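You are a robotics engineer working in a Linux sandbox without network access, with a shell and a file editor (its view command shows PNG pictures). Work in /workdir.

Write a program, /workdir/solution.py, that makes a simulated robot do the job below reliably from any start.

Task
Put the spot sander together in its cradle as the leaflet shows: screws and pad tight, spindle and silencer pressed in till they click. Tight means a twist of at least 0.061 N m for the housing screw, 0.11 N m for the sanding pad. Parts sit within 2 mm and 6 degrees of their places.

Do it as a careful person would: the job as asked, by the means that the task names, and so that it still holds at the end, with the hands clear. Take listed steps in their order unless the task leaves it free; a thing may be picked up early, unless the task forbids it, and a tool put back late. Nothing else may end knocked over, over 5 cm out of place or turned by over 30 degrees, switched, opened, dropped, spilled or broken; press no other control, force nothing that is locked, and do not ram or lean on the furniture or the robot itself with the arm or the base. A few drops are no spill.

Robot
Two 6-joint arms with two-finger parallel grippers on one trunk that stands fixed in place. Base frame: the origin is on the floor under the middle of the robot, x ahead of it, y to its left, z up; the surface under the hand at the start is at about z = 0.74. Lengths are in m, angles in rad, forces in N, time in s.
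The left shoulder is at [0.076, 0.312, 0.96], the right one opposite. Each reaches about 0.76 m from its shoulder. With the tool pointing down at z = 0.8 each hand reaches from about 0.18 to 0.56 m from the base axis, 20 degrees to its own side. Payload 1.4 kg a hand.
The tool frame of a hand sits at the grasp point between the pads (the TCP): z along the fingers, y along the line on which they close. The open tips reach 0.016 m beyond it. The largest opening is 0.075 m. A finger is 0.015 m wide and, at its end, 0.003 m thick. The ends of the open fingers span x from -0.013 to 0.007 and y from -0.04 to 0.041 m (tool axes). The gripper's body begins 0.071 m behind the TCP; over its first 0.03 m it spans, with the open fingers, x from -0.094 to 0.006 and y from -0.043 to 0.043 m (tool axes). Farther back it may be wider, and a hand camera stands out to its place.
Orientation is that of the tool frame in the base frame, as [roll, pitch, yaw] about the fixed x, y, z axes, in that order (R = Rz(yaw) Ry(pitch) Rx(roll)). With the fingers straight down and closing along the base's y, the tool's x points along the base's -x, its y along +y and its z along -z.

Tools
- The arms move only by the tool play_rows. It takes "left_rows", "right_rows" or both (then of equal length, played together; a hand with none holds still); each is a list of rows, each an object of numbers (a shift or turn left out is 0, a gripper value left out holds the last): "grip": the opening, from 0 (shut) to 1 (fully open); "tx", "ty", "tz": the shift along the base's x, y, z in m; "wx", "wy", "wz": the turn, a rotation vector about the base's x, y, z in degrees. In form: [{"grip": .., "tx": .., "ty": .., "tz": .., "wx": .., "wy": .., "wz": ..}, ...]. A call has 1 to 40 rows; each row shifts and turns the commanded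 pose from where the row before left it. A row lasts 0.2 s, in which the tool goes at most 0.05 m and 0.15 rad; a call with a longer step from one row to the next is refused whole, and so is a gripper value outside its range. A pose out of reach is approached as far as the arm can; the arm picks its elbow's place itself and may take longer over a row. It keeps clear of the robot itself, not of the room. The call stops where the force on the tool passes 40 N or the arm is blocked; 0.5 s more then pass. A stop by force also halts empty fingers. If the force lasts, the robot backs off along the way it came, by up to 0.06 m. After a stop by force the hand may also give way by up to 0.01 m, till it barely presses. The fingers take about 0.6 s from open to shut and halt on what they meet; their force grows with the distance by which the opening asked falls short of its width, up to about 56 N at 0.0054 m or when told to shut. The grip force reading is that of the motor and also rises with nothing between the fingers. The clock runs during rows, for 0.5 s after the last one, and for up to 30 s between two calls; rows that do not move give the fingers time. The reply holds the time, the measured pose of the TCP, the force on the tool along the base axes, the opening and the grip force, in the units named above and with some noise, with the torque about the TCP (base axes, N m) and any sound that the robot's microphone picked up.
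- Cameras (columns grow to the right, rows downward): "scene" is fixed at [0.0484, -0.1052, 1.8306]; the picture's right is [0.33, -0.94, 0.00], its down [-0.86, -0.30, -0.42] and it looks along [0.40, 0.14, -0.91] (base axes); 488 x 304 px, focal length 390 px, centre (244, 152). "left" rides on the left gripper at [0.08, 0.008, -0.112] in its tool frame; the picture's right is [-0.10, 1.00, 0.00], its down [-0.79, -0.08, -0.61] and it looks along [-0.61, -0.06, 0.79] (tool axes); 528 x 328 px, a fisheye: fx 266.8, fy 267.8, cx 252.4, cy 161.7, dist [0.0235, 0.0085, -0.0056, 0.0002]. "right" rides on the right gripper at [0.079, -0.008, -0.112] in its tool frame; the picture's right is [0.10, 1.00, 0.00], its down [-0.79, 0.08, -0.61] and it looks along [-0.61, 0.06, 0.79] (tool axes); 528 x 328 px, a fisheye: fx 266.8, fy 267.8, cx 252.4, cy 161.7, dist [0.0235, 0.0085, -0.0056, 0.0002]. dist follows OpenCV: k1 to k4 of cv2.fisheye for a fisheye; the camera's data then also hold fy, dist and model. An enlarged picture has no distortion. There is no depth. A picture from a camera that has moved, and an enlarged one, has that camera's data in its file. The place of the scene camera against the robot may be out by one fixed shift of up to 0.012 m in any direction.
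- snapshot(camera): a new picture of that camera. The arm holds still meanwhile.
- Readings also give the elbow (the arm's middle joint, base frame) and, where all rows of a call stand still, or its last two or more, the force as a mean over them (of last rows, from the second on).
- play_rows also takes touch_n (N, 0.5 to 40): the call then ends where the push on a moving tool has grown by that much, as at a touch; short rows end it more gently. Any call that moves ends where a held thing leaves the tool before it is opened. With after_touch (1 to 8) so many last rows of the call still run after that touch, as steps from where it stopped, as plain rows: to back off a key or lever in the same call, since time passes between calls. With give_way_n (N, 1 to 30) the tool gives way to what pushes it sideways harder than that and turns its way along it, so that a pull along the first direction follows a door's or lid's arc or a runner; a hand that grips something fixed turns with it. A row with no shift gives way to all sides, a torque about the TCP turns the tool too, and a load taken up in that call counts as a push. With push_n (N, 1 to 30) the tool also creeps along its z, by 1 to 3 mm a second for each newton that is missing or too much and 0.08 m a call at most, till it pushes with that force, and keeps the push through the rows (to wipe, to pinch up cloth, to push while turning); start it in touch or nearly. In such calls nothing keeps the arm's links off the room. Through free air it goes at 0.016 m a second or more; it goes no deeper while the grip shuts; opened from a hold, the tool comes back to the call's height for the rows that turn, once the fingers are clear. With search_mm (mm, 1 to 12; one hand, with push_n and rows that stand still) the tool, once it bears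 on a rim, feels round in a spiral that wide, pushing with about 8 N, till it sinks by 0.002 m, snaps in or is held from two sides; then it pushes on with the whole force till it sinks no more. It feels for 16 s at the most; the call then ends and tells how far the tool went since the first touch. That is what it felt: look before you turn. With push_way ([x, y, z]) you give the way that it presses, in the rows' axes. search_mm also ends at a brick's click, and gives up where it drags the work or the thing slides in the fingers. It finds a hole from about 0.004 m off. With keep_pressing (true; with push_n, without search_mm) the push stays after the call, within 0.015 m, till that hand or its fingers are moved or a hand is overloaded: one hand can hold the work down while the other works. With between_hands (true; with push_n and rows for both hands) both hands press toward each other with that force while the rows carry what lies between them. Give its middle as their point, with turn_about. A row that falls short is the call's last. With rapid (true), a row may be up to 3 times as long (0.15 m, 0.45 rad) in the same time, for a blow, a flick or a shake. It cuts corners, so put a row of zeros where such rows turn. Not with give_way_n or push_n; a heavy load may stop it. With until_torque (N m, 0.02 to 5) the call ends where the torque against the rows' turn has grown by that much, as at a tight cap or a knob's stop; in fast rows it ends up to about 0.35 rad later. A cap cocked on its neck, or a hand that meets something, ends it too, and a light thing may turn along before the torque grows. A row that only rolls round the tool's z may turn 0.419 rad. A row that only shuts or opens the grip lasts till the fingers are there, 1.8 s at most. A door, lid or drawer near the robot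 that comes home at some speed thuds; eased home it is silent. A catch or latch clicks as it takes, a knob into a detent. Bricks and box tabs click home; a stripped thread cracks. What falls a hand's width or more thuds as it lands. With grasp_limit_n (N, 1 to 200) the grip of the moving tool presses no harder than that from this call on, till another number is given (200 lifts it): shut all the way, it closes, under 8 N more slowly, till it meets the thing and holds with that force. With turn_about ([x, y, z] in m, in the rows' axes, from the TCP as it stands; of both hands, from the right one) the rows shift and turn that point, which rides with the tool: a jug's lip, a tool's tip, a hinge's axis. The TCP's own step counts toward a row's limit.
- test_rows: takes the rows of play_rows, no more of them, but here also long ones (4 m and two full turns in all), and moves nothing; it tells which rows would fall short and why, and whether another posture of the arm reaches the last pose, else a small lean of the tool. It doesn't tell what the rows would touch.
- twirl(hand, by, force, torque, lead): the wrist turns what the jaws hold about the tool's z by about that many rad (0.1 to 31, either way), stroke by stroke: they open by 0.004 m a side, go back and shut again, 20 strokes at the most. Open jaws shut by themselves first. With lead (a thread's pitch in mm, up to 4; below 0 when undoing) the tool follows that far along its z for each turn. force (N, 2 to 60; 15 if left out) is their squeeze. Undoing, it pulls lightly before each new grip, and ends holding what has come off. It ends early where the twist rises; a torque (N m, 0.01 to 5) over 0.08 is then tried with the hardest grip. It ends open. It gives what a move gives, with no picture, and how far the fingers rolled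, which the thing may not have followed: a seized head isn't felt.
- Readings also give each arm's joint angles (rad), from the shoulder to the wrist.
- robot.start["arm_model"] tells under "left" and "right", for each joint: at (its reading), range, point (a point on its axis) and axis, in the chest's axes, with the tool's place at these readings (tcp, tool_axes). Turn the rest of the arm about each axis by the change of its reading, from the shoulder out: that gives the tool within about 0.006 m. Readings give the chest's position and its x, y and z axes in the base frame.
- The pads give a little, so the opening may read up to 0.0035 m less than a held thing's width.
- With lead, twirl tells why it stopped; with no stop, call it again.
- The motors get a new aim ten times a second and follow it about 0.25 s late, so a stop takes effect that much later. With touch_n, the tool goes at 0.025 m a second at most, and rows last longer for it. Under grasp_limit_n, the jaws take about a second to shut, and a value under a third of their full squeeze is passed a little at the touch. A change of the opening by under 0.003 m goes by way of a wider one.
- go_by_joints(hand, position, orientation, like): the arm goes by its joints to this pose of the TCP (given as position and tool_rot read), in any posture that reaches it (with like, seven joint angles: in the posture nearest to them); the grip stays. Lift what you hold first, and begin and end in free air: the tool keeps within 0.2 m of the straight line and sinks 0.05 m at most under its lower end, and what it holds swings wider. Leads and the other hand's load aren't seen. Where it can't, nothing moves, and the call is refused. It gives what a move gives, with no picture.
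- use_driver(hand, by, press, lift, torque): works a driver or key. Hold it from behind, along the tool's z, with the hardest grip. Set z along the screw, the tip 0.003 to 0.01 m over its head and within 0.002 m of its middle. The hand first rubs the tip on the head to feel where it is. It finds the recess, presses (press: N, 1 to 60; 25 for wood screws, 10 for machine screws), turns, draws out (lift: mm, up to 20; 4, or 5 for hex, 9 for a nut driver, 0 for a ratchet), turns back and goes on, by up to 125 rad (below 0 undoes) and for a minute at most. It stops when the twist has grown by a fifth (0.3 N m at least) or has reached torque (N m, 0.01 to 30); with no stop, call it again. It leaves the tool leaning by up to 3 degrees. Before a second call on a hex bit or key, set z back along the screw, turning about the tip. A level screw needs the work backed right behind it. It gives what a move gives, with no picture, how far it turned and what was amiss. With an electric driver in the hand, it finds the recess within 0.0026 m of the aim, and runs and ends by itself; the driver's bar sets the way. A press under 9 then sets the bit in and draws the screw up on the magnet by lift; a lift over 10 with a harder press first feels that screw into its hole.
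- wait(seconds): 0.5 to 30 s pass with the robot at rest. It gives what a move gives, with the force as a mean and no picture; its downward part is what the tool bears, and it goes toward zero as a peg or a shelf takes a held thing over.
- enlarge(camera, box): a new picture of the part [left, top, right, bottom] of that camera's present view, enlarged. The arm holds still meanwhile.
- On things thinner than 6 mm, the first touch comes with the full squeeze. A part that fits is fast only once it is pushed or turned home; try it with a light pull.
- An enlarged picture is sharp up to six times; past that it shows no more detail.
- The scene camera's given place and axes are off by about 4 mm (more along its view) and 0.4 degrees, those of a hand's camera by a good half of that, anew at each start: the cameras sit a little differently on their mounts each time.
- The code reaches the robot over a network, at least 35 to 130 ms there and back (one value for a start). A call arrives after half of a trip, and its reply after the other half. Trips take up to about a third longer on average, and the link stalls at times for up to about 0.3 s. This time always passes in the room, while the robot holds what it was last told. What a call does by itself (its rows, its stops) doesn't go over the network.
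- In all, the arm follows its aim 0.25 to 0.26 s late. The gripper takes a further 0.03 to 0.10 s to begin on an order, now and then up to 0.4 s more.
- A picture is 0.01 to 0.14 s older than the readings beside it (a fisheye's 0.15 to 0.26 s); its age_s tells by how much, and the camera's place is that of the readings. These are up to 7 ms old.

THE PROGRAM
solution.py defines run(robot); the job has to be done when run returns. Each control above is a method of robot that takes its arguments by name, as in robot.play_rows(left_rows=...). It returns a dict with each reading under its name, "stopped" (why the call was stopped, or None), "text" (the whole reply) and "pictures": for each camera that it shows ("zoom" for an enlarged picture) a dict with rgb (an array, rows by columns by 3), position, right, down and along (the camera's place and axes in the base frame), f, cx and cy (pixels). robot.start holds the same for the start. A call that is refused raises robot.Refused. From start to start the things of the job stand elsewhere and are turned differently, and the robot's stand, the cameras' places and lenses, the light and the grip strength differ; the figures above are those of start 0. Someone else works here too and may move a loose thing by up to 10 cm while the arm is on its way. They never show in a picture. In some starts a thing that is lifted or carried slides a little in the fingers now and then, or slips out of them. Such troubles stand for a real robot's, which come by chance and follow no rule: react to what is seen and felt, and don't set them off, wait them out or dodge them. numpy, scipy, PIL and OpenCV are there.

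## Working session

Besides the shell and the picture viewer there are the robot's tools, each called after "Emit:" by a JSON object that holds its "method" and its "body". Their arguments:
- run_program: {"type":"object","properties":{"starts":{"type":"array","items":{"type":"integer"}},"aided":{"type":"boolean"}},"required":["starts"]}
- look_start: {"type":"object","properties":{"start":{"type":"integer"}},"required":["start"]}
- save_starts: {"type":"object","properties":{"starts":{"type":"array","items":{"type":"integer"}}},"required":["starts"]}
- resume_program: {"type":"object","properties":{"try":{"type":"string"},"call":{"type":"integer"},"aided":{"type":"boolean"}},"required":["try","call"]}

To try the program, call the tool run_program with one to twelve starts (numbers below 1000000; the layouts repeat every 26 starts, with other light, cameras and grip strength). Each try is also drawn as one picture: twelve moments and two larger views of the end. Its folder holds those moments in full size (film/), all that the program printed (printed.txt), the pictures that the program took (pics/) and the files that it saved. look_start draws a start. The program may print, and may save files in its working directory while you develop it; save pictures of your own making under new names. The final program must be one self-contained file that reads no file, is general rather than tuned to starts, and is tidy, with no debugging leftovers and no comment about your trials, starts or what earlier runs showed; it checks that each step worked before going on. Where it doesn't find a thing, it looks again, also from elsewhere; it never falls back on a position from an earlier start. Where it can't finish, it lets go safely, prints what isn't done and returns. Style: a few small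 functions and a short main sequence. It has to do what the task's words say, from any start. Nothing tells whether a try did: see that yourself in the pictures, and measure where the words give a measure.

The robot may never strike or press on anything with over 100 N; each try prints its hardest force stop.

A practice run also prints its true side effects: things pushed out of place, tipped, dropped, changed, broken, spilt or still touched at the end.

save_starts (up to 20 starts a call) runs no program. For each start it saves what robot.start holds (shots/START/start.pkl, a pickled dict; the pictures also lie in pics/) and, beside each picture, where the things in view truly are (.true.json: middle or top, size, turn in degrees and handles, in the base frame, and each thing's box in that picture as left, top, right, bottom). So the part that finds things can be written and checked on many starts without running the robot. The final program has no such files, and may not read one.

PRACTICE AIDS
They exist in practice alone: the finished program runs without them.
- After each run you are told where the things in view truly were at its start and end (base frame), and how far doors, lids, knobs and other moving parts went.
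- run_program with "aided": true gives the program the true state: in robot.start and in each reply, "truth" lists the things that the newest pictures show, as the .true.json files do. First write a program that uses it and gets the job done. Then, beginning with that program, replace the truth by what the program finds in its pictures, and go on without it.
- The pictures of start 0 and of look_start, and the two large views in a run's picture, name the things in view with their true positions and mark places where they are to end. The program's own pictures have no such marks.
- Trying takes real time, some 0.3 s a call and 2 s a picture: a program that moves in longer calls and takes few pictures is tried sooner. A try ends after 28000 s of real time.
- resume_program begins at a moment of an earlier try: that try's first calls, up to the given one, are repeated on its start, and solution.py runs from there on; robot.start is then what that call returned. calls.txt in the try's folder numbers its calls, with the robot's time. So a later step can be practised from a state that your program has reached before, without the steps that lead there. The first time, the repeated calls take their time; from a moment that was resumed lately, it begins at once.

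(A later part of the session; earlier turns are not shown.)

```bash
cd /workdir; cat src/d_*.py src/e_*.py
```

```text
# ---------------------------------------------------------------- fitting shapes to pictures

def camera_pose(picture):
    axes = np.array([picture['right'], picture['down'], picture['along']]).T
    return pose(picture['position'], Rotation.from_matrix(axes).as_matrix())


def hidden_from(eye, points, blockers):
    hidden = np.zeros(len(points), bool)
    for shape, T, grow in blockers if len(points) else ():
        own, own_eye = carry(inv(T), points), carry(inv(T), eye)
        rays = own_eye - own
        nearest = own + rays * np.clip(((shape.middle - own) * rays).sum(1) / (rays * rays).sum(1), 0, 1)[:, None]
        near = np.linalg.norm(nearest - shape.middle, axis=1) < np.linalg.norm(shape.high - shape.low) / 2 + 2 * abs(grow)
        near &= ~hidden
        if near.any():
            hidden[near] = shape.hides(own[near], own_eye, grow)
    return hidden


class View:
    """An undistorted picture, its camera's pose, and what blocks its sight as (shape, pose, margin)."""

    def __init__(self, picture, T=None):
        self.rgb, self.f = picture['rgb'], picture['f']
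        self.centre = np.array([picture['cx'], picture['cy']]) - 0.5
        self.T = camera_pose(picture) if T is None else T
        self.size = np.array(self.rgb.shape[1::-1])
        self.tone = cv2.GaussianBlur(np.log(self.rgb.astype(np.float32) + 25), (0, 0), 0.7)
        self.blockers = []

    def shift(self, change):
        self.T = change @ self.T
        self.blockers = [(shape, change @ T, grow) for shape, T, grow in self.blockers]

    def pixels(self, points):
        p = carry(inv(self.T), points)
        return p[..., :2] / np.maximum(p[..., 2:], 1e-3) * self.f + self.centre

    def rays(self, pixels):
        p = (np.asarray(pixels, float) - self.centre) / self.f
        return np.concatenate([p, np.ones_like(p[..., :1])], -1) @ self.T[:3, :3].T

    def inside(self, pixels, margin):
        return ((pixels > margin) & (pixels < self.size - 1 - margin)).all(-1)

    def blocked(self, points, blockers):
        return hidden_from(self.T[:3, 3], points, blockers)

    def edges(self, group, T, margin=3):
        """The edge samples of a group of (shape, pose) at T that this view should show, in T's frame."""
        placed = [(shape, T @ at, -0.12 * MM) for shape, at in group]
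        found = []
        for shape, at in group:
            P, D, dark = shape.outline(carry(inv(T @ at), self.T[:3, 3]))
            found.append(np.stack([carry(at, P), D @ at[:3, :3].T, dark @ at[:3, :3].T], 1))
        found = np.vstack(found)
        found = found[self.inside(self.pixels(carry(T, found[:, 0])), margin)]
        return found[~self.blocked(carry(T, found[:, 0]), placed + self.blockers)]

    def project(self, samples, T):
        """Pixels of edge samples, their normals (toward the dark side, if known) and whether that is known."""
        X = carry(T, samples[:, 0])
        uv = self.pixels(X)
        along = unit(self.pixels(X + 1e-4 * samples[:, 1] @ T[:3, :3].T) - uv)
        normal = np.c_[-along[:, 1], along[:, 0]]
        side = np.sign(((self.pixels(X + 1e-4 * samples[:, 2] @ T[:3, :3].T) - uv) * normal).sum(1).round(9))
        return uv, normal * np.where(side == 0, 1, side)[:, None], side != 0

    def sample(self, image, pixels):
        pixels = pixels.astype(np.float32)
        return cv2.remap(image, pixels[..., 0], pixels[..., 1], cv2.INTER_LINEAR, borderMode=cv2.BORDER_REPLICATE)

    def nearest_edges(self, uv, normal, signed, reach):
        """For each sample, the offset along its normal of the likeliest edge, and that edge's clarity (0 to 1)."""
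        steps = np.arange(-np.ceil(reach) - 2, np.ceil(reach) + 3)
        line = uv[:, None] + steps[:, None] * normal[:, None]
        along = np.c_[normal[:, 1], -normal[:, 0]][:, None]
        tone = sum(self.sample(self.tone, line + k * along) for k in (-1.5, 0, 1.5)) / 3
        slope = tone[:, 2:] - tone[:, :-2]
        strength = np.linalg.norm(slope, axis=2)
        strength *= ~(signed[:, None] & (slope.sum(2) > 0))
        left, mid, right = strength[:, :-2], strength[:, 1:-1], strength[:, 2:]
        offset = steps[2:-2] + 0.5 * (left - right) / np.minimum(left - 2 * mid + right, -1e-6)
        clarity = np.where((mid >= left) & (mid > right) & (mid > FAINT_EDGE), mid / (mid + CLEAR_EDGE), 0)
        best = (clarity * np.exp(-0.7 * np.minimum(offset / reach, 9) ** 2)).argmax(1)[:, None]
        clarity = np.take_along_axis(clarity, best, 1)[:, 0]
        return np.where(clarity > 0, np.take_along_axis(offset, best, 1)[:, 0], 99), clarity

    def edge_maps(self):
        """How clearly an edge runs through each pixel, for eight directions, at half size."""
        if not hasattr(self, 'maps'):
            half = cv2.resize(self.tone, None, fx=0.5, fy=0.5, interpolation=cv2.INTER_AREA)
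            gx, gy = cv2.Sobel(half, -1, 1, 0) / 4, cv2.Sobel(half, -1, 0, 1) / 4
            whole = np.sqrt((gx ** 2 + gy ** 2).sum(2)) + 1e-6
            self.maps = []
            for a in np.arange(8) * np.pi / 8:
                part = np.linalg.norm(gx * np.cos(a) + gy * np.sin(a), axis=2).astype(np.float32)
                clarity = cv2.GaussianBlur((part / whole) ** 6 * whole ** 2 / (whole ** 2 + 0.02), (0, 0), 0.8)
                self.maps.append(np.pad(clarity, BORDER, constant_values=0.15))
        return self.maps


FAINT_EDGE, CLEAR_EDGE, BORDER = 0.035, 0.12, 200


def best_shifts(view, group, T, reach, count=1):
    """The shifts in the picture, up to reach pixels, that lay most of the group's edges on edges, each after its score."""
    reach = min(reach, 260)
    samples = view.edges(group, T, -reach / 2)
    if len(samples) < 10:
        return [(0, np.zeros(2))]
    uv, normal, _ = view.project(samples[::1 + len(samples) // 500], T)
    r, maps = int(reach / 2) + 1, view.edge_maps()
    bins = np.round(np.arctan2(normal[:, 1], normal[:, 0]) * 8 / np.pi).astype(int) % 8
    score = np.zeros((2 * r + 1, 2 * r + 1), np.float32)
    for (x, y), k in zip(np.round(uv / 2 - 0.25).astype(int) + BORDER, bins):
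        score += maps[k][y - r:y + r + 1, x - r:x + r + 1]
    peaks = np.argwhere(score == cv2.dilate(score, np.ones((7, 7))))
    peaks = peaks[np.argsort(-score[tuple(peaks.T)])[:count]]
    return [(score[y, x] / len(uv), 2.0 * np.array([x - r, y - r])) for y, x in peaks]


def swung(view, T, shift):
    """T turned about the camera so that it moves by that shift in the picture."""
    eye = view.T[:3, 3]
    at = np.clip(view.pixels(T[:3, 3]), 0, view.size)
    a, b = unit(view.rays([at, at + shift]))
    R = rot(np.cross(a, b))
    return pose(eye + R @ (T[:3, 3] - eye), R @ T[:3, :3])


def doubt(shift, turn):
    """The covariance of a pose that is known to so many mm and degrees."""
    return np.diag(np.r_[np.broadcast_to(shift, 3) * MM, np.broadcast_to(turn, 3) * DEG] ** 2)


Fit = namedtuple('Fit', 'T cov match count')


def fit(views, group, T, cov, reaches=(8, 5, 3, 2), prior=None):
    """Refines the pose of a group of shapes on the edges in the views. match is the share of edges found.

    A seventh unknown, the group's size, keeps a small thing's distance from being trusted too much.
    """
    prior, stiffness = T if prior is None else prior, block_diag(np.linalg.inv(cov), 1)
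    H, hits = stiffness, np.zeros(0)
    size = max((shape.high - shape.low)[:2].min() for shape, _ in group)
    for k, reach in enumerate(reaches):
        if k in (0, len(reaches) - 2):
            seen = [(view, view.edges(group, T)) for view in views]
            seen = [(view, samples) for view, samples in seen if len(samples) > 3]
        if not seen:
            break
        rows, offsets, clarity = [], [], []
        for view, samples in seen:
            uv, normal, signed = view.project(samples, T)
            offset, clear = view.nearest_edges(uv, normal, signed, reach)
            X = carry(T, samples[:, 0])
            p = carry(inv(view.T), X)
            pull = np.c_[normal, -(normal * p[:, :2]).sum(1) / p[:, 2]] * view.f / p[:, 2:] @ view.T[:3, :3].T
            rows.append(np.c_[pull, np.cross(X - T[:3, 3], pull)])
            offsets.append(offset)
            clarity.append(clear)
        J, offset, clarity = np.vstack(rows), np.concatenate(offsets), np.concatenate(clarity)
        J = np.c_[J, J[:, :3] @ (T[:3, 3] - views[0].T[:3, 3]) * SIZE_NOISE / size]
        d, home = np.zeros(7), np.r_[gap(T, prior), 0]
        for width in (1.0, 0.6, 0.4, 0.35):
            w = clarity / (1 + ((offset - J @ d) / (width * reach)) ** 2) ** 2 / EDGE_NOISE ** 2
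            H = J.T @ (J * w[:, None]) + stiffness
            d = np.linalg.solve(H, J.T @ (w * offset) + stiffness @ home)
        hits = np.exp(-0.5 * (offset - J @ d) ** 2) * np.minimum(clarity * 2, 1)
        T = nudged(T, d[:6])
    return Fit(T, np.linalg.inv(H)[:6, :6], hits.mean() if len(hits) else 0.0, len(hits))


EDGE_NOISE, SIZE_NOISE = 1.5, 0.12 * MM


def best_turn(view, group, T, period):
    """T turned about its own z to where the group's holes, slots and marks show best."""
    def score(turned):
        samples = marks[~view.blocked(carry(turned, marks[:, 0]), view.blockers)]
        if len(samples) == 0:
            return 0
        offset, clarity = view.nearest_edges(*view.project(samples, turned), 4)
        return (clarity * np.exp(-0.5 * (offset / 2.5) ** 2)).sum() / (len(samples) + 0.2 * len(marks))
    shape = group[0][0]
    marks = np.stack([shape.points, shape.tangents, shape.dark], 1)
    marks = marks[shape.dark.any(1) & (np.hypot(*shape.points[:, :2].T) > 7.5 * MM)]
    return max((T @ flat(yaw=a) for a in np.arange(0, period, 1.5 * DEG)), key=score)


def search(view, group, T, cov, reach, period=0, enough=0.8):
    """The best fit of a group within reach (m) of T, at any turn if it has a period."""
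    best = None
    for _, shift in best_shifts(view, group, T, reach * view.f / np.linalg.norm(T[:3, 3] - view.T[:3, 3]), 6):
        start = pose(swung(view, T, shift)[:3, 3], T[:3, :3])
        found = fit([view], group, start, cov, (12, 8, 5, 3, 2), T)
        for _ in range(2 if period else 0):
            found = fit([view], group, best_turn(view, group, found.T, period), cov, (8, 5, 3, 2))
        if best is None or found.match > best.match:
            best = found
        if best.match > enough:
            break
    return best


# ---------------------------------------------------------------- an arm and where its hand truly is

class Trouble(Exception):
    """A step did not work."""


class Calibration:
    """A Kalman filter for the errors of an arm's readings.

    Its state: for each joint an offset, a passing error, a gain, a sag and a backlash; then the place of
    the base in the bench frame and a turn of the camera on its mount.
    """
    PASSING = np.array([1.5, 1.5, 2.5, 4, 2.5, 4]) * 1e-3
    USUAL = np.array([0, 0.9, 1.5, 0.6, 0, 0])
    BACKLASH = np.array([2.9, 1.5, 1.8, 2, 2, 2.4]) * 1e-3
    FRICTION = np.array([3.5, 6, 4, 3, 2, 3]) * 1e-3

    def __init__(self, hand, base):
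        self.hand, self.lash, self.drag = hand, np.zeros(6), np.zeros(6)
        self.x = np.r_[np.zeros(12), np.zeros(12), -self.BACKLASH, base, np.zeros(3)]
        self.P = np.diag(np.r_[[0.05] * 6, self.PASSING, [0.012] * 6, 0, [0.05] * 4, 0, [0.0007] * 6,
                               0.008, 0.008, 0.004, [0.004] * 3] ** 2)

    @property
    def base(self):
        return self.x[30:33]

    def terms(self, q, lash):
        return np.ones(6), np.ones(6), q - self.USUAL, levers(q), self.lash if lash is None else lash

    def true_joints(self, q, lash=None):
        return q + sum(term * x for term, x in zip(self.terms(q, lash), self.x[:30].reshape(5, 6)))

    def true_pose(self, q):
        return shifted(forward(self.hand, self.true_joints(q)), self.base)

    def read_joints(self, T, lash=None):
        """What the joints read with the tool truly at T."""
        true = q = joints(self.hand, shifted(T, -self.base))
        for _ in range(3):
            q = q + true - self.true_joints(q, lash)
        return q

    def follow(self, change):
        """Takes a change of the joints' aims through their friction and their backlash."""
        pull = self.drag + change
        self.drag = np.clip(pull, -self.FRICTION, self.FRICTION)
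        self.lash = np.clip(self.lash + (pull - self.drag) / self.BACKLASH, -1, 1)

    def moved(self, change):
        keep = np.ones(len(self.x))
        keep[6:12] = np.exp(-np.linalg.norm(change) / 0.4 - 0.02)
        self.x, self.P = self.x * keep, self.P * np.outer(keep, keep)
        self.P[6:12, 6:12] += np.diag((1 - keep[6:12] ** 2) * self.PASSING ** 2)

    def effect(self, q, camera, p):
        """How each state shifts and turns what the camera places at p."""
        _, points, axes = linkage(self.hand, self.true_joints(q))
        about_joints = np.vstack([np.cross(axes, p - points - self.base).T, axes.T])
        about_camera = np.vstack([np.cross(camera[:3, :3].T, p - camera[:3, 3]).T, camera[:3, :3]])
        return np.hstack([*(about_joints * term for term in self.terms(q, None)), np.eye(6, 3), about_camera])

    def correct(self, q, camera, seen, known, cov):
        """Learns from a fit of a thing whose pose is known to cov, and returns the thing's likeliest pose."""
        H = self.effect(q, camera, seen.T[:3, 3])
        miss = gap(seen.T, known)
        rough = doubt(*(0.1 + 0.06 * np.linalg.norm(miss.reshape(2, 3), axis=1) / (MM, DEG)))
        weight = np.linalg.inv(H @ self.P @ H.T + 2 * seen.cov + rough + cov)
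        gain = self.P @ H.T @ weight
        self.x, self.P = self.x + gain @ miss, self.P - gain @ H @ self.P
        return nudged(known, -cov @ weight @ miss)


def fisheye_pixel(picture, d):
    off_axis = np.hypot(d[0], d[1])
    a = np.arctan2(off_axis, d[2])
    r = a * np.polyval([*picture['dist'][::-1], 1], a * a) / max(off_axis, 1e-9)
    return np.array([picture['cx'] + picture['f'] * r * d[0], picture['cy'] + picture['fy'] * r * d[1]])


class Arm:
    """An arm. It comes to every exact place from above and with each joint from the same side, so that
    friction and backlash always leave about the same lead between a joint's aim and its reading."""
    SIDES = np.array([-1, 1, 1, -1, -1, -1])
    ASIDE = np.array([14, 12, 14, 4, 11, 13]) * 1e-3
    STIFFNESS = np.array([80, 80, 80, 10, 10, 10])

    def __init__(self, robot, hand, base):
        self.robot, self.hand, self.model = robot, hand, Calibration(hand, base)
        self.q, self.held, self.in_hand, self.clicked = None, None, None, False
        self.lead = self.SIDES * np.array([4.5, 6, 3, 3, 2, 3]) * 1e-3
        self.take(robot.start)
        self.aim = forward(hand, self.q)
        picture = robot.start['pictures'][hand]
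        self.lens = self.mount = inv(self.aim) @ camera_pose(picture)
        self.optics = {k: picture[k] for k in ('f', 'fy', 'cx', 'cy', 'dist')} | {'size': np.array(picture['rgb'].shape[1::-1])}

    def read(self, T):
        q = joints(self.hand, T)
        if self.q is not None:
            self.model.moved(q - self.q)
        self.q, self.pinned = q, None

    def take(self, reply):
        h = self.hand
        self.read(pose(reply[h + '_position'], Rotation.from_euler('xyz', reply[h + '_tool_rot']).as_matrix()))
        self.width = reply[h + '_grip_width']
        self.clicked |= any(line.startswith('heard') and ('snap' in line or 'click' in line) for line in reply.get('text', '').splitlines())

    @property
    def T(self):
        return self.pinned if self.pinned is not None else self.model.true_pose(self.q)

    @property
    def camera(self):
        return self.T @ self.lens @ pose(R=rot(self.model.x[33:]))

    def slack(self, T):
        q = self.model.read_joints(T)
        return np.minimum(slack(q), slack(self.model.true_joints(q)))

    def bearing(self, p):
        """The direction in which the arm reaches out to p."""
        out = p - self.model.base - SHOULDER[self.hand]
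        return np.arctan2(out[1], out[0])

    def play(self, aims, width=None, **options):
        """Plays a row for each commanded pose; returns why the call was stopped, if it was."""
        for first in range(0, len(aims), 40):
            rows, played = [], [self.aim]
            for aim in aims[first:first + 40]:
                d = gap(played[-1], aim)
                shift, turn = d[:3].round(4), (d[3:] / DEG).round(1)
                played.append(nudged(played[-1], np.r_[shift, turn * DEG]))
                rows.append(dict(zip(('tx', 'ty', 'tz', 'wx', 'wy', 'wz'), np.r_[shift, turn].tolist())))
                if width is not None:
                    rows[-1]['grip'] = float(np.clip(width / WIDEST, 0, 1))
            try:
                reply = self.robot.play_rows(**{self.hand + '_rows': rows}, **options)
            except self.robot.Refused as refusal:
                raise Trouble(f'the {self.hand} arm refused a move: {refusal}')
            for change in np.diff(joints(self.hand, np.array(played)), axis=0):
                self.model.follow(change)
            self.take(reply)
            self.aim = forward(self.hand, self.q) if reply['stopped'] else played[-1]
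            if reply['stopped']:
                break
        stopped = str(reply['stopped'] or '')
        if self.held and ('left the tool' in stopped or self.width < self.held.hold.width / 2):
            part, self.held = self.held, None
            raise Trouble(f'the {part.name} slipped out of the fingers')
        return stopped

    def grip(self, width, **options):
        return self.play([self.aim], width, **options)

    def strain(self, q, force):
        """How far the joints' aims must lead for the fingertips to bear on something with that force."""
        T, points, axes = linkage(self.hand, self.model.true_joints(q))
        return np.cross(axes, carry(T, [0, 0, 0.013]) - points) @ force / self.STIFFNESS

    def aim_for(self, T):
        q = self.model.read_joints(T, self.SIDES)
        return q + self.lead + self.strain(q, UP * (self.held.weight if self.held else 0))

    def aims_along(self, poses):
        """Joint aims that lead the tool along these poses, whichever way each joint then turns."""
        sides = np.tanh(np.gradient(self.model.read_joints(poses), axis=0) / 0.004)
        return self.model.read_joints(poses, sides) + self.lead + (sides - self.SIDES) * self.model.FRICTION

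    def move(self, aims, step=0.04, **options):
        """Goes through these joint aims, in rows at most a step long."""
        aims = [joints(self.hand, self.aim), *aims]
        return self.play([T for a, b in zip(aims, aims[1:]) for T in sweep(self.hand, a, b, step)], **options)

    def go(self, *poses, **options):
        return self.move([self.aim_for(T) for T in (*poses, poses[-1])], **options)

    def rise(self, by, step=0.012):
        self.go(self.T, *climb(self, self.T, self.T[2, 3] + by), step=step)

    def press(self, q, force):
        """Bears down with that force at the place where these joint aims would hold the tool."""
        return self.move([q + self.strain(q, -force * UP)] * 2, 0.005)

    def wiggle(self, size):
        """Circles with the wrist about the present aim, outward and in again."""
        q, turns = joints(self.hand, self.aim), np.arange(1, 24) * np.pi / 4
        self.move([q + size * np.sin(a / 6) ** 0.5 * np.array([0, 0, 0, np.cos(a), np.sin(a), np.sin(a / 1.5)]) for a in turns] + [q])

    def shove(self, by, step):
        """Moves the present aim so that a free tool would shift by that much."""
        self.move([joints(self.hand, self.aim) + self.aim_for(shifted(self.T, by)) - self.aim_for(self.T)] * 2, step)

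    def drop(self, T, high=0.01, fine=False):
        """Joint aims that come down to T from that much higher. In a fine drop the shoulder does not turn."""
        aims = [self.aim_for(shifted(T, up * UP)) for up in (high, 6.6 * MM, 3.3 * MM, 0, 0)]
        return [aims[0] - self.SIDES * self.ASIDE * (np.arange(6) >= fine)] * 2 + aims

    def change_for(self, T, fine=False):
        """The change of the joints that takes the tool to T; a fine one leaves the shoulder's turn to the wrist."""
        change = self.model.read_joints(T) - self.model.read_joints(self.T)
        if not fine:
            return change
        _, points, axes = linkage(self.hand, self.q)
        tip = carry(forward(self.hand, self.q) @ self.in_hand, [0, 0, 0])
        J = np.vstack([np.cross(axes, tip - points).T / (0.1 * MM), axes.T / (0.5 * DEG)])
        return np.r_[0, np.linalg.lstsq(J[:, 1:], J @ change, rcond=None)[0]]

    def settle(self, T, high, within=1.5 * MM, tries=5):
        """Drops to T until the readings agree; tells whether they roughly do."""
        for k in range(tries):
            aims = self.drop(T, high)
            self.move(aims[2:3] * (k > 0) + aims, 0.02)
            miss = gap(self.T, T)
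            self.lead += np.clip(self.change_for(T), -0.012, 0.012) * (0.5 if k else 0.7)
            off = max(np.hypot(*miss[:2]), abs(miss[2]))
            if off < within * (1 + k / 5):
                break
        return off < 4 * MM

    def body(self):
        """The hand's shapes, each with its pose."""
        return [(shape, self.T @ at) for shape, at in fingers(self.width) + [(PALM, np.eye(4))]]

    def limbs(self):
        """The whole arm as obstacles to the other."""
        _, points, _ = linkage(self.hand, self.model.true_joints(self.q))
        line = [a + (b - a) * k for a, b in ((points[2], points[3]), (points[3], points[4])) for k in (0, 0.25, 0.5, 0.75)]
        return self.body() + [(CAMERA, self.T)] + [(LINK, pose(p + self.model.base)) for p in line]

    def look(self, p, radius):
        """An enlarged picture of the ball of that radius around p."""
        d = carry(inv(self.camera), p)
        return self.enlarge(fisheye_pixel(self.optics, d), np.clip(self.optics['f'] * radius / np.linalg.norm(d), 30, 160))

    def enlarge(self, middle, half):
        middle = np.clip(middle, half, self.optics['size'] - half)
        picture = self.robot.enlarge(camera=self.hand, box=np.r_[middle - half, middle + half].tolist())['pictures']['zoom']
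        self.read(camera_pose(picture) @ inv(self.mount))
        view = View(picture, self.camera)
        view.blockers = [(shape, T, 1.2 * MM) for shape, T in self.body()]
        return view

    def learn(self, view, seen, known, cov=np.zeros((6, 6))):
        """Corrects the arm's errors, and the view's pose, by a fit in that view."""
        before, self.pinned = self.camera, None
        T = self.model.correct(self.q, view.T, seen, known, cov)
        view.shift(self.camera @ inv(before))
        return T

    def pin(self, view, T):
        """Takes the view's exact pose, and with it the tool's until the arm moves."""
        change = T @ inv(view.T)
        self.pinned = change @ self.T
        view.shift(change)

    def find_fingers(self):
        """Places the camera against the open fingers."""
        view = self.look(carry(self.T, [0, 0, -0.003]), 0.058)
        view.T, view.blockers, group = self.mount, [], fingers(self.width)
        found = search(view, group, np.eye(4), doubt(5, 0.2), 0.009)
        if found.match > 0.6:
            self.lens = inv(found.T) @ self.mount
        return found.match > 0.6


WIDEST = 0.075


def sweep(hand, a, b, step):
    """Tool poses along the straight way between two sets of joint angles, at most a step apart."""
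    count = 1
    while True:
        poses = [forward(hand, a + (b - a) * k / count) for k in range(count + 1)]
        gaps = np.array([gap(A, B) for A, B in zip(poses, poses[1:])])
        most = max(np.linalg.norm(gaps[:, :3], axis=1).max() / step, np.linalg.norm(gaps[:, 3:], axis=1).max() / 0.14)
        if most <= 1:
            return poses[1:]
        count = int(count * most) + 1
```

```bash
cd /workdir; cat src/f_*.py src/g_*.py
```

```text
# ---------------------------------------------------------------- parts, and the ways to hold them

LEANS = np.arange(-30, 55, 6) * DEG
HEADINGS = np.arange(0, 360, 4) * DEG


Hold = namedtuple('Hold', 'width low force')
Seat = namedtuple('Seat', 'mate pose depth stop fast')
Rack = namedtuple('Rack', 'thing pose')


def hold(width, low, force=40):
    """A hold across a width, with the fingertips so far above the part's foot (mm), and its squeeze."""
    return Hold(width * MM, low * MM, force)


def seat(mate, pose, depth, stop=0, fast=None):
    """A pose on a mate. The part enters a depth above it and is let go a stop above it (mm); fast is what then holds it."""
    return Seat(mate, pose, depth * MM, stop * MM, fast)


def lying(tilt, middle, height):
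    """The rest of a long part that lies tilted that much, with the point that far up its axis at that height (mm)."""
    return pose(height * MM * UP, rot((0, tilt * DEG, 0))) @ flat(0, 0, -middle * MM)


def grasps_for(low, leans=LEANS, headings=HEADINGS, inset=0):
    """Tool poses in a part's frame, by lean and heading; the part's axis crosses the pads near their lowest corner."""
    def grasp(heading, lean):
        aside = 2.8 * MM * np.clip(lean / (25 * DEG), -1, 1)
        height = low + (5 * MM - abs(aside)) * abs(np.sin(lean))
        return tool(height * UP, heading, lean) @ flat(-0.55 * MM - aside, 0, inset - 0.016)
    return np.array([[grasp(heading, lean) for heading in headings] for lean in leans])


class Thing:
    """Something on the bench; it has a place once it has been found. It looks the same after a turn by its period
    (0 if round), and may lie on the table in any of its rests."""

    def __init__(self, name, shape, period=0, place=None, rack=None, rests=(np.eye(4),)):
        self.name, self.shape, self.period, self.rests = name, shape, period * DEG, rests
        self.place, self.rack, self.home, self.sits = place, rack, rack, None
        self.group = [(shape, np.eye(4))]

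    @property
    def T(self):
        if self.sits is not None:
            return self.seat.mate.T @ self.sits
        if self.rack:
            return None if self.rack.thing.T is None else self.rack.thing.T @ self.rack.pose
        return self.place

    goal = T


class Part(Thing):
    """A part of the sander. It lies loose or stands in a rack, until it sits on its mate; its weight is in N."""

    def __init__(self, name, shape, period, weight, hold, seat, play=(0.3, 0.5), rack=None, rests=(np.eye(4),), **ways):
        super().__init__(name, shape, period, None, rack, rests)
        self.weight, self.hold, self.seat = weight, hold, seat
        self.play = doubt((play[0], play[0], 0.1), (0.1, 0.1, play[1]))
        self.grasps = grasps_for(hold.low, **ways) if hold else None

    @property
    def goal(self):
        mate = self.seat.mate
        return (mate.goal if mate.sits is None else mate.T) @ self.seat.pose

    def seats(self):
        """The poses on its mate that are as good as each other."""
        return np.array([self.seat.pose @ flat(yaw=a) for a in np.arange(0, 6.28, self.period or 4 * DEG)])

    def balls(self):
        """Balls that fill its round or boxed outline."""
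        balls = []
        for s in self.shape.solids:
            r, z0, z1 = s[2:] if s.ndim == 1 else (self.shape.high[0], self.shape.low[2], self.shape.high[2])
            size = min(r, (z1 - z0) / 2, 4 * MM)
            for z in np.linspace(z0 + size, z1 - size, int((z1 - z0) / 0.008) + 1):
                for ring in {r - size, (r - size) / 2}:
                    balls += [(*polar(ring, a), z, size) for a in np.linspace(0, 360, int(ring / MM) + 1, endpoint=False)]
        return np.array(balls)


def clearance(poses, balls, obstacles, most=0.02, floor=-np.inf):
    """For each tool pose, how far the balls stay from the obstacles, up to `most`."""
    points, found = carry(poses, balls[:, :3]), np.full(len(poses), most)
    low, high = points.min(1), points.max(1)
    for shape, T in obstacles:
        corners = carry(T, np.array(np.meshgrid(*zip(shape.low, shape.high))).reshape(3, -1).T)
        a, b = corners.min(0) - most, corners.max(0) + most
        if ((low < b + 0.04) & (high > a - 0.04)).all(1).any():
            i, j = np.nonzero(((points > a - balls[:, 3:]) & (points < b + balls[:, 3:])).all(2))
            np.minimum.at(found, i, shape.distance(carry(inv(T), points[i, j]), floor - T[2, 3]) - balls[j, 3])
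    return found


def reach_ease(arm, tools, rise):
    """How easily the arm takes these tool poses, and the same a rise higher; minus infinity if it can't."""
    room = np.minimum(arm.slack(tools), arm.slack(shifted(tools, rise * UP)) + 0.02)
    q = arm.model.read_joints(tools)
    camera = carry(tools, [arm.lens[:3, 3]])[..., 0, 2]
    lean = np.arcsin(np.clip(-tools[..., 2, 0], -1, 1))
    roll = np.abs(tools[..., 2, 1])
    ease = np.minimum(room, 0.3) / 0.3 - 0.7 * np.abs(lean - 12 * DEG) - 0.1 * np.abs(q[..., 5]) - roll
    return np.where((room > 0.06) & (camera > 0.022) & (roll < 0.45), ease - 30 * np.maximum(0.035 - camera, 0), -np.inf)


def hold_ease(arm, tools, width, rise, obstacles, floor=-np.inf):
    """reach_ease, counting also how much room the hand has there and on its way up."""
    ease = reach_ease(arm, tools, rise)
    tips = [(x, side * (width + OPENING) / 2, 0.016) for x in (-4.5 * MM, 5.6 * MM) for side in (-1, 1)]
    ease[carry(tools, tips)[..., 2].min(-1) < 0] = -np.inf
    able = ease > -np.inf
    if able.any():
        room = np.min([clearance(shifted(tools[able], up * UP), hand_balls(w), obstacles, 7 * MM, floor)
                       for up, w in ((0, width), (0, width + OPENING), (0.015, width + OPENING), (0.035, width + OPENING))], 0)
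        ease[able] += np.where(room > 0.3 * MM, 1.5 * np.sqrt(np.maximum(room, 0) / (7 * MM)) - 1.5, -np.inf)
    return ease


OPENING = 9 * MM


def any_turn(part, ease):
    """For each grasp, the best ease among the turns that leave the part looking the same."""
    steps = round(part.period / (2 * np.pi) * ease.shape[1]) or 1
    return np.max([np.roll(ease, k, 1) for k in range(0, ease.shape[1], steps)], 0)


def both(a, b):
    return np.minimum(a, b) + 0.2 * np.maximum(np.maximum(a, b), -9)


# ---------------------------------------------------------------- ways through the air

def raised(arm, T, height):
    """T lifted to that height, and drawn in toward the shoulder as far as the reach demands."""
    a = arm.bearing(T[:3, 3])
    poses = np.array([shifted(T, [-k * np.cos(a), -k * np.sin(a), height - T[2, 3]]) for k in np.arange(0, 0.2, 0.004)])
    room = arm.slack(poses)
    return poses[np.argmax(np.minimum(room, 0.04))]


def climb(arm, T, height):
    return [raised(arm, T, z) for z in np.linspace(T[2, 3], height, max(int((height - T[2, 3]) / 0.02 + 1.9), 0))[1:]]


def route(arm, goal, balls, obstacles):
    """The lowest way to the goal that keeps clear: the poses of its climb, and those of its descent."""
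    best = (-np.inf, [], [goal])
    for height in (0, 0.07, 0.1, 0.13, 0.16, 0.19, 0.23):
        up, down = climb(arm, arm.T, height), climb(arm, goal, height)[::-1] + [goal]
        q = joints(arm.hand, shifted(np.array([arm.T] + up + down), -arm.model.base))
        poses = shifted(np.array([T for a, b in zip(q, q[1:]) for T in sweep(arm.hand, a, b, 0.012)]), arm.model.base)
        poses = np.array([arm.T, *poses])
        room = clearance(poses, balls, obstacles)
        room = np.minimum(room, (carry(poses, balls[:, :3])[..., 2] - balls[:, 3]).min(1))
        gone = np.r_[0, np.cumsum(np.linalg.norm(np.diff(poses[:, :3, 3], axis=0), axis=1))]
        need = np.minimum(np.minimum(room[0] + 0.12 * gone, room[-1] + 0.12 * (gone[-1] - gone)) - 2.5 * MM, 0.015)
        best = max(best, ((room - need).min() - 0.002 * height, up, down), key=lambda way: way[0])
        if (room >= need).all():
            return up, down
    return best[1:]


# ---------------------------------------------------------------- the bench with its parts, and both arms

def at(x, y, z, degrees=0):
    return flat(x * MM, y * MM, z * MM, degrees * DEG)


def level(T, z=0.0):
    return flat(*T[:2, 3], z, yaw_of(T))


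def resting(T, rest):
    """A measured pose, put at the height and the tilt of that rest."""
    return flat(*T[:2, 3], rest[2, 3], yaw_of(T @ inv(rest))) @ pose(R=rest[:3, :3])


AHEAD = np.array([0.5, 0.0, TABLE])
SLOTS = [at(*polar(12.4, a), 2, a) for a in range(0, 360, 72)]


class Bench:
    """The things and both arms. Until the cradle is found, the bench frame stands straight ahead of the robot."""

    def __init__(self, robot):
        self.robot = robot
        self.arms = [Arm(robot, hand, -AHEAD) for hand in ('left', 'right')]
        self.busy = self.arms[0]
        self.cradle = cradle = Thing('cradle', CRADLE, place=np.eye(4))
        self.trunk = Thing('trunk', TRUNK, place=flat(*-AHEAD[:2]))
        self.racks = vanes, screws, pads = Thing('vane rack', VANE_RACK), Thing('screw rack', SCREW_RACK), Thing('pad rack', PAD_RACK)
        self.fixtures = [cradle, self.trunk, *self.racks, Thing('key', HEX_KEY, rack=Rack(pads, np.eye(4))),
                         Thing('leaflet', LEAFLET, rack=Rack(cradle, np.eye(4)))]
        self.head = head = Part('head', HEAD, 360, 0, None, seat(cradle, np.eye(4), 0), (0.5, 0.7))
        self.bronze = Part('bronze plate', BRONZE_PLATE, 360, 2, hold(56, 2.2), seat(head, at(0, 0, 38), 34))
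        self.rotor = Part('rotor', ROTOR, 72, 1, hold(32, 12), seat(self.bronze, at(0, 0, 6, -90), 2), (0.6, 4))
        self.cylinder = Part('cylinder', CYLINDER, 360, 2.4, hold(56, 10), seat(head, at(0, 0, 46), 26))
        self.vanes = [Part('vane', VANE, 180, 0, hold(2.9, 11.5, 20), seat(self.rotor, slot, 20, 11), (1, 2),
                           Rack(vanes, at(0, y, 7)), headings=(0, np.pi)) for slot, y in zip(SLOTS, VANE_PLACES)]
        self.grey = Part('grey plate', GREY_PLATE, 360, 1, hold(56, 2.2), seat(head, at(0, 0, 66), 6))
        self.bearings = [Part('first bearing', BEARING, 0, 0.3, hold(28, 4.4), seat(head, at(0, 0, 35), 3, 1)),
                         Part('second bearing', BEARING, 0, 0.3, hold(28, 4.4), seat(self.grey, at(0, 0, 3), 5, 2.5))]
        self.housing = Part('housing', HOUSING, 360, 2.3, hold(36, 46, 50), seat(head, at(0, 0, 38), 36), (0.4, 1))
        self.screws = [Part('screw', SCREW, 0, 0.1, hold(8, 48.5), seat(self.housing, at(*hole, -6.2), 50, 5.2, 'thread'),
                            rack=Rack(screws, at(0, y, 9))) for hole, y in zip(SCREW_HOLES, SCREW_PLACES)]
        self.spindle = Part('spindle', SPINDLE, 0, 2, hold(40, 67, 50), seat(self.housing, at(0, 0, -3.9), 59.5, 2, 'click'),
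                            rests=[lying(76.2, 38, 14)], leans=np.arange(-102, 103, 6) * DEG, inset=5 * MM)
        self.silencer = Part('silencer', SILENCER, 0, 0.3, hold(13.9, 18), seat(head, at(*SILENCER_HOLE, 28.7), 8, 1.5, 'click'),
                             rack=Rack(screws, at(0, -2, 36)))
        self.pad = Part('pad', PAD, 0, 0.4, hold(62, 17), seat(self.spindle, at(0, 0, 68), 8, 6, 'thread'), rack=Rack(pads, at(0, 45, 36)))
        self.parts = [head, self.bearings[0], self.bronze, self.rotor, self.cylinder, *self.vanes, self.grey, self.bearings[1],
                      self.housing, *self.screws, self.spindle, self.silencer, self.pad]
        head.sits = head.seat.pose

    def centre_on(self, p):
        """Moves the bench frame to that point of the table."""
        self.trunk.place = shifted(self.trunk.place, -p)
        for arm in self.arms:
            arm.model.base[:] -= p

    def free_slots(self, *taken):
        taken = [vane.seat.pose for vane in self.vanes if vane.sits is not None or vane in taken]
        return [slot for slot in SLOTS if all(np.linalg.norm(gap(slot, T)[:3]) > 5 * MM for T in taken)]

    def standing_in(self, rack):
        return [rack] + [part for part in self.parts if part.rack and part.rack.thing is rack]

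    def other(self, arm):
        return self.arms[arm is self.arms[0]]

    def obstacles(self, *left_out):
        left_out += tuple(arm.held for arm in self.arms)
        return [(t.shape, t.T) for t in self.fixtures + self.parts if t.T is not None and t not in left_out]

    def sander(self):
        """The cradle and what is fitted in it so far."""
        return [self.cradle] + [p for p in self.parts if p.sits is not None]

    def travel(self, arm, goal, width=None):
        self.busy, balls = arm, hand_balls(max(arm.width, width or 0))
        if arm.held:
            own = arm.held.balls()
            balls = np.vstack([balls, np.c_[carry(arm.in_hand, own[:, :3]), own[:, 3]]])
        up, down = route(arm, goal, balls, self.obstacles() + self.other(arm).limbs())
        if arm.go(*up, *up[-1:], *down[:1], *down, width=width) or np.linalg.norm(gap(arm.T, goal)[:3]) > 0.035:
            raise Trouble(f'the {arm.hand} arm was stopped on its way')

    def park(self, arm):
        side = 1 if arm.hand == 'left' else -1
        T = tool(np.array([0.29, 0.35 * side, 0.94]) + arm.model.base, 0.2 * side, 10 * DEG)
        if np.linalg.norm(gap(arm.T, T)[:3]) > 0.03:
            self.travel(arm, T)

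    def look(self, arm, p, radius, *subjects):
        """A view in which all but the subjects block the sight."""
        view = arm.look(p, radius)
        things = self.obstacles(*subjects) + self.other(arm).body()
        things += [(a.held.shape, a.T @ a.in_hand) for a in self.arms if a.held and a.held not in subjects]
        view.blockers += [(shape, T, 1.5 * MM) for shape, T in things]
        return view

    def viewpoint(self, arm, p, distance, offset=0.0, lean=10 * DEG):
        """The tool pose nearest to that lean from which the camera has p in sight, clear of the fingers."""
        for lean in np.arange(lean, 60 * DEG, 4 * DEG):
            T = tool((0, 0, 0), arm.bearing(p) + offset, lean)
            T = shifted(T, p - carry(T @ arm.lens, [0, -distance * np.sin(12 * DEG), distance * np.cos(12 * DEG)]))
            while clearance(T[None], hand_balls(WIDEST), self.obstacles())[0] < 0.015 or T[2, 3] < 0.04:
                T = shifted(T, 0.01 * UP)
            if arm.slack(T) > 0.3:
                break
        return T

    def sight_on(self, arm, things, p, radius, reach, cov=np.zeros((6, 6))):
        """Corrects the arm by a look at things that stand together, the first of them at a place known to cov.
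        Returns the view, placed where they show it to be."""
        base = things[0]
        for wider in (1, 1.5):
            view = self.look(arm, np.array(p), radius * wider, *things)
            for farther in (1, 2.5):
                found = search(view, [(t.shape, inv(base.T) @ t.T) for t in things], base.T,
                               doubt(10, min(150 * reach * farther, 4)), reach * farther, enough=0.65)
                if found.match > 0.5:
                    break
            if found.match > 0.42:
                seen_from = inv(found.T) @ view.T
                base.place = arm.learn(view, found, base.T, cov)
                arm.pin(view, base.T @ seen_from)
                return view
        raise Trouble(f'the {base.name} is out of sight')

    def sight(self, arm, p=(0, -0.005, 0.04), radius=0.075, reach=0.008):
        return self.sight_on(arm, self.sander(), p, radius, reach)

    def refit(self, view, part, among, cov, reach=0):
        """Measures in such a view how one of those things stands, with all that sits on it."""
        others, own = view.blockers, [t for t in among if t is part or t.sits is not None and t.seat.mate is part]
        group = [(t.shape, inv(part.T) @ t.T) for t in own]
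        view.blockers = others + [(t.shape, t.T, 0.3 * MM) for t in among if t not in own]
        found = search(view, group, part.T, cov, reach, enough=0.6) if reach else fit([view], group, part.T, cov, (6, 4, 3, 2))
        view.blockers = others
        return found

    def locate(self, arm, part, reach):
        """Measures where a part stands in its rack, or lies within reach of where it was; tells whether it showed."""
        if part.rack:
            return self.locate_in_rack(arm, part, reach)
        middle = carry(part.T, part.shape.middle)
        view = self.look(arm, middle, part.shape.radius + reach + 0.004, part)
        fits = []
        for turn in (0, 8, -8, 16, -16) if part.T[2, 2] < 0.9 else (0,):
            fits.append(search(view, part.group, turned(part.T, middle, turn * DEG), doubt(10, (3, 3, 10)), reach, part.period, 0.7))
            if fits[-1].match > 0.6:
                break
        found = max(fits, key=lambda found: found.match)
        if found.match > 0.5:
            part.place = arm.learn(view, found, resting(found.T, part.T), doubt((100, 100, 0.2), (0.2, 0.2, 90)))
        return found.match > 0.5

    def locate_in_rack(self, arm, part, reach):
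        rack, top = part.rack.thing, carry(part.T, part.shape.high * UP * 0.7)
        if rack is self.cradle:
            view = self.sight(arm, (top + 0.03 * UP) / 2, 0.07 + part.shape.high[0] / 2)
            found = self.refit(view, part, self.sander() + [part], doubt(2, (3, 3, 5)), 0.005)
        else:
            view = self.sight_on(arm, self.standing_in(rack), top, 0.055, reach, doubt((3, 3, 0.1), (0.1, 0.1, 0.5)))
            found = self.refit(view, part, self.standing_in(rack), doubt((0.4, 0.4, 0.15), (0.5, 0.5, 1)))
        log('   in rack', found.match, fmt(gap(part.T, found.T)), fp(rack.T))
        if found.match > 0.4:
            part.rack = Rack(rack, inv(rack.T) @ found.T)
        return found.match > 0.4

    def seat_ease(self, arm, part, tools):
        """How easily the arm takes the part in with the tool at these poses, which are for the part fully home."""
        floor = part.goal[2, 3] + part.seat.stop + part.hold.low + 3 * MM
        rise = part.seat.depth - part.seat.stop + 0.012
        ease = hold_ease(arm, shifted(tools, part.seat.stop * UP), part.hold.width, rise, self.obstacles(part), floor)
        return ease - np.maximum(np.arccos(np.minimum(-tools[..., 2, 2], 1)) - 20 * DEG, 0)

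    def goal_ease(self, arm, part):
        if part in self.vanes:
            return np.max([any_turn(part, self.seat_ease(arm, part, self.rotor.T @ slot @ part.grasps)) for slot in self.free_slots()], 0)
        return any_turn(part, self.seat_ease(arm, part, part.goal @ part.grasps))

    def pick_ease(self, arm, part):
        tools, obstacles = part.T @ part.grasps, self.obstacles(part)
        ease = hold_ease(arm, tools, part.hold.width, 0.03, obstacles)
        able = ease > -np.inf
        cameras = carry(shifted(tools[able], hover(part) * UP), [arm.lens[:3, 3]])[:, 0]
        top = carry(part.T, part.shape.middle) + UP * (part.shape.high[2] - part.shape.middle[2]) * part.T[2, 2]
        ease[able] -= 2 * hidden_from(top, cameras, [(shape, T, 0.4 * part.hold.width * (top[2] < 0.025)) for shape, T in obstacles])
        return ease


def hover(part):
    """How far over its grasp the hand stands to look at a part."""
    return (part.shape.high[2] - part.hold.low + 0.02) if part.T[2, 2] > 0.9 else 0.045
```

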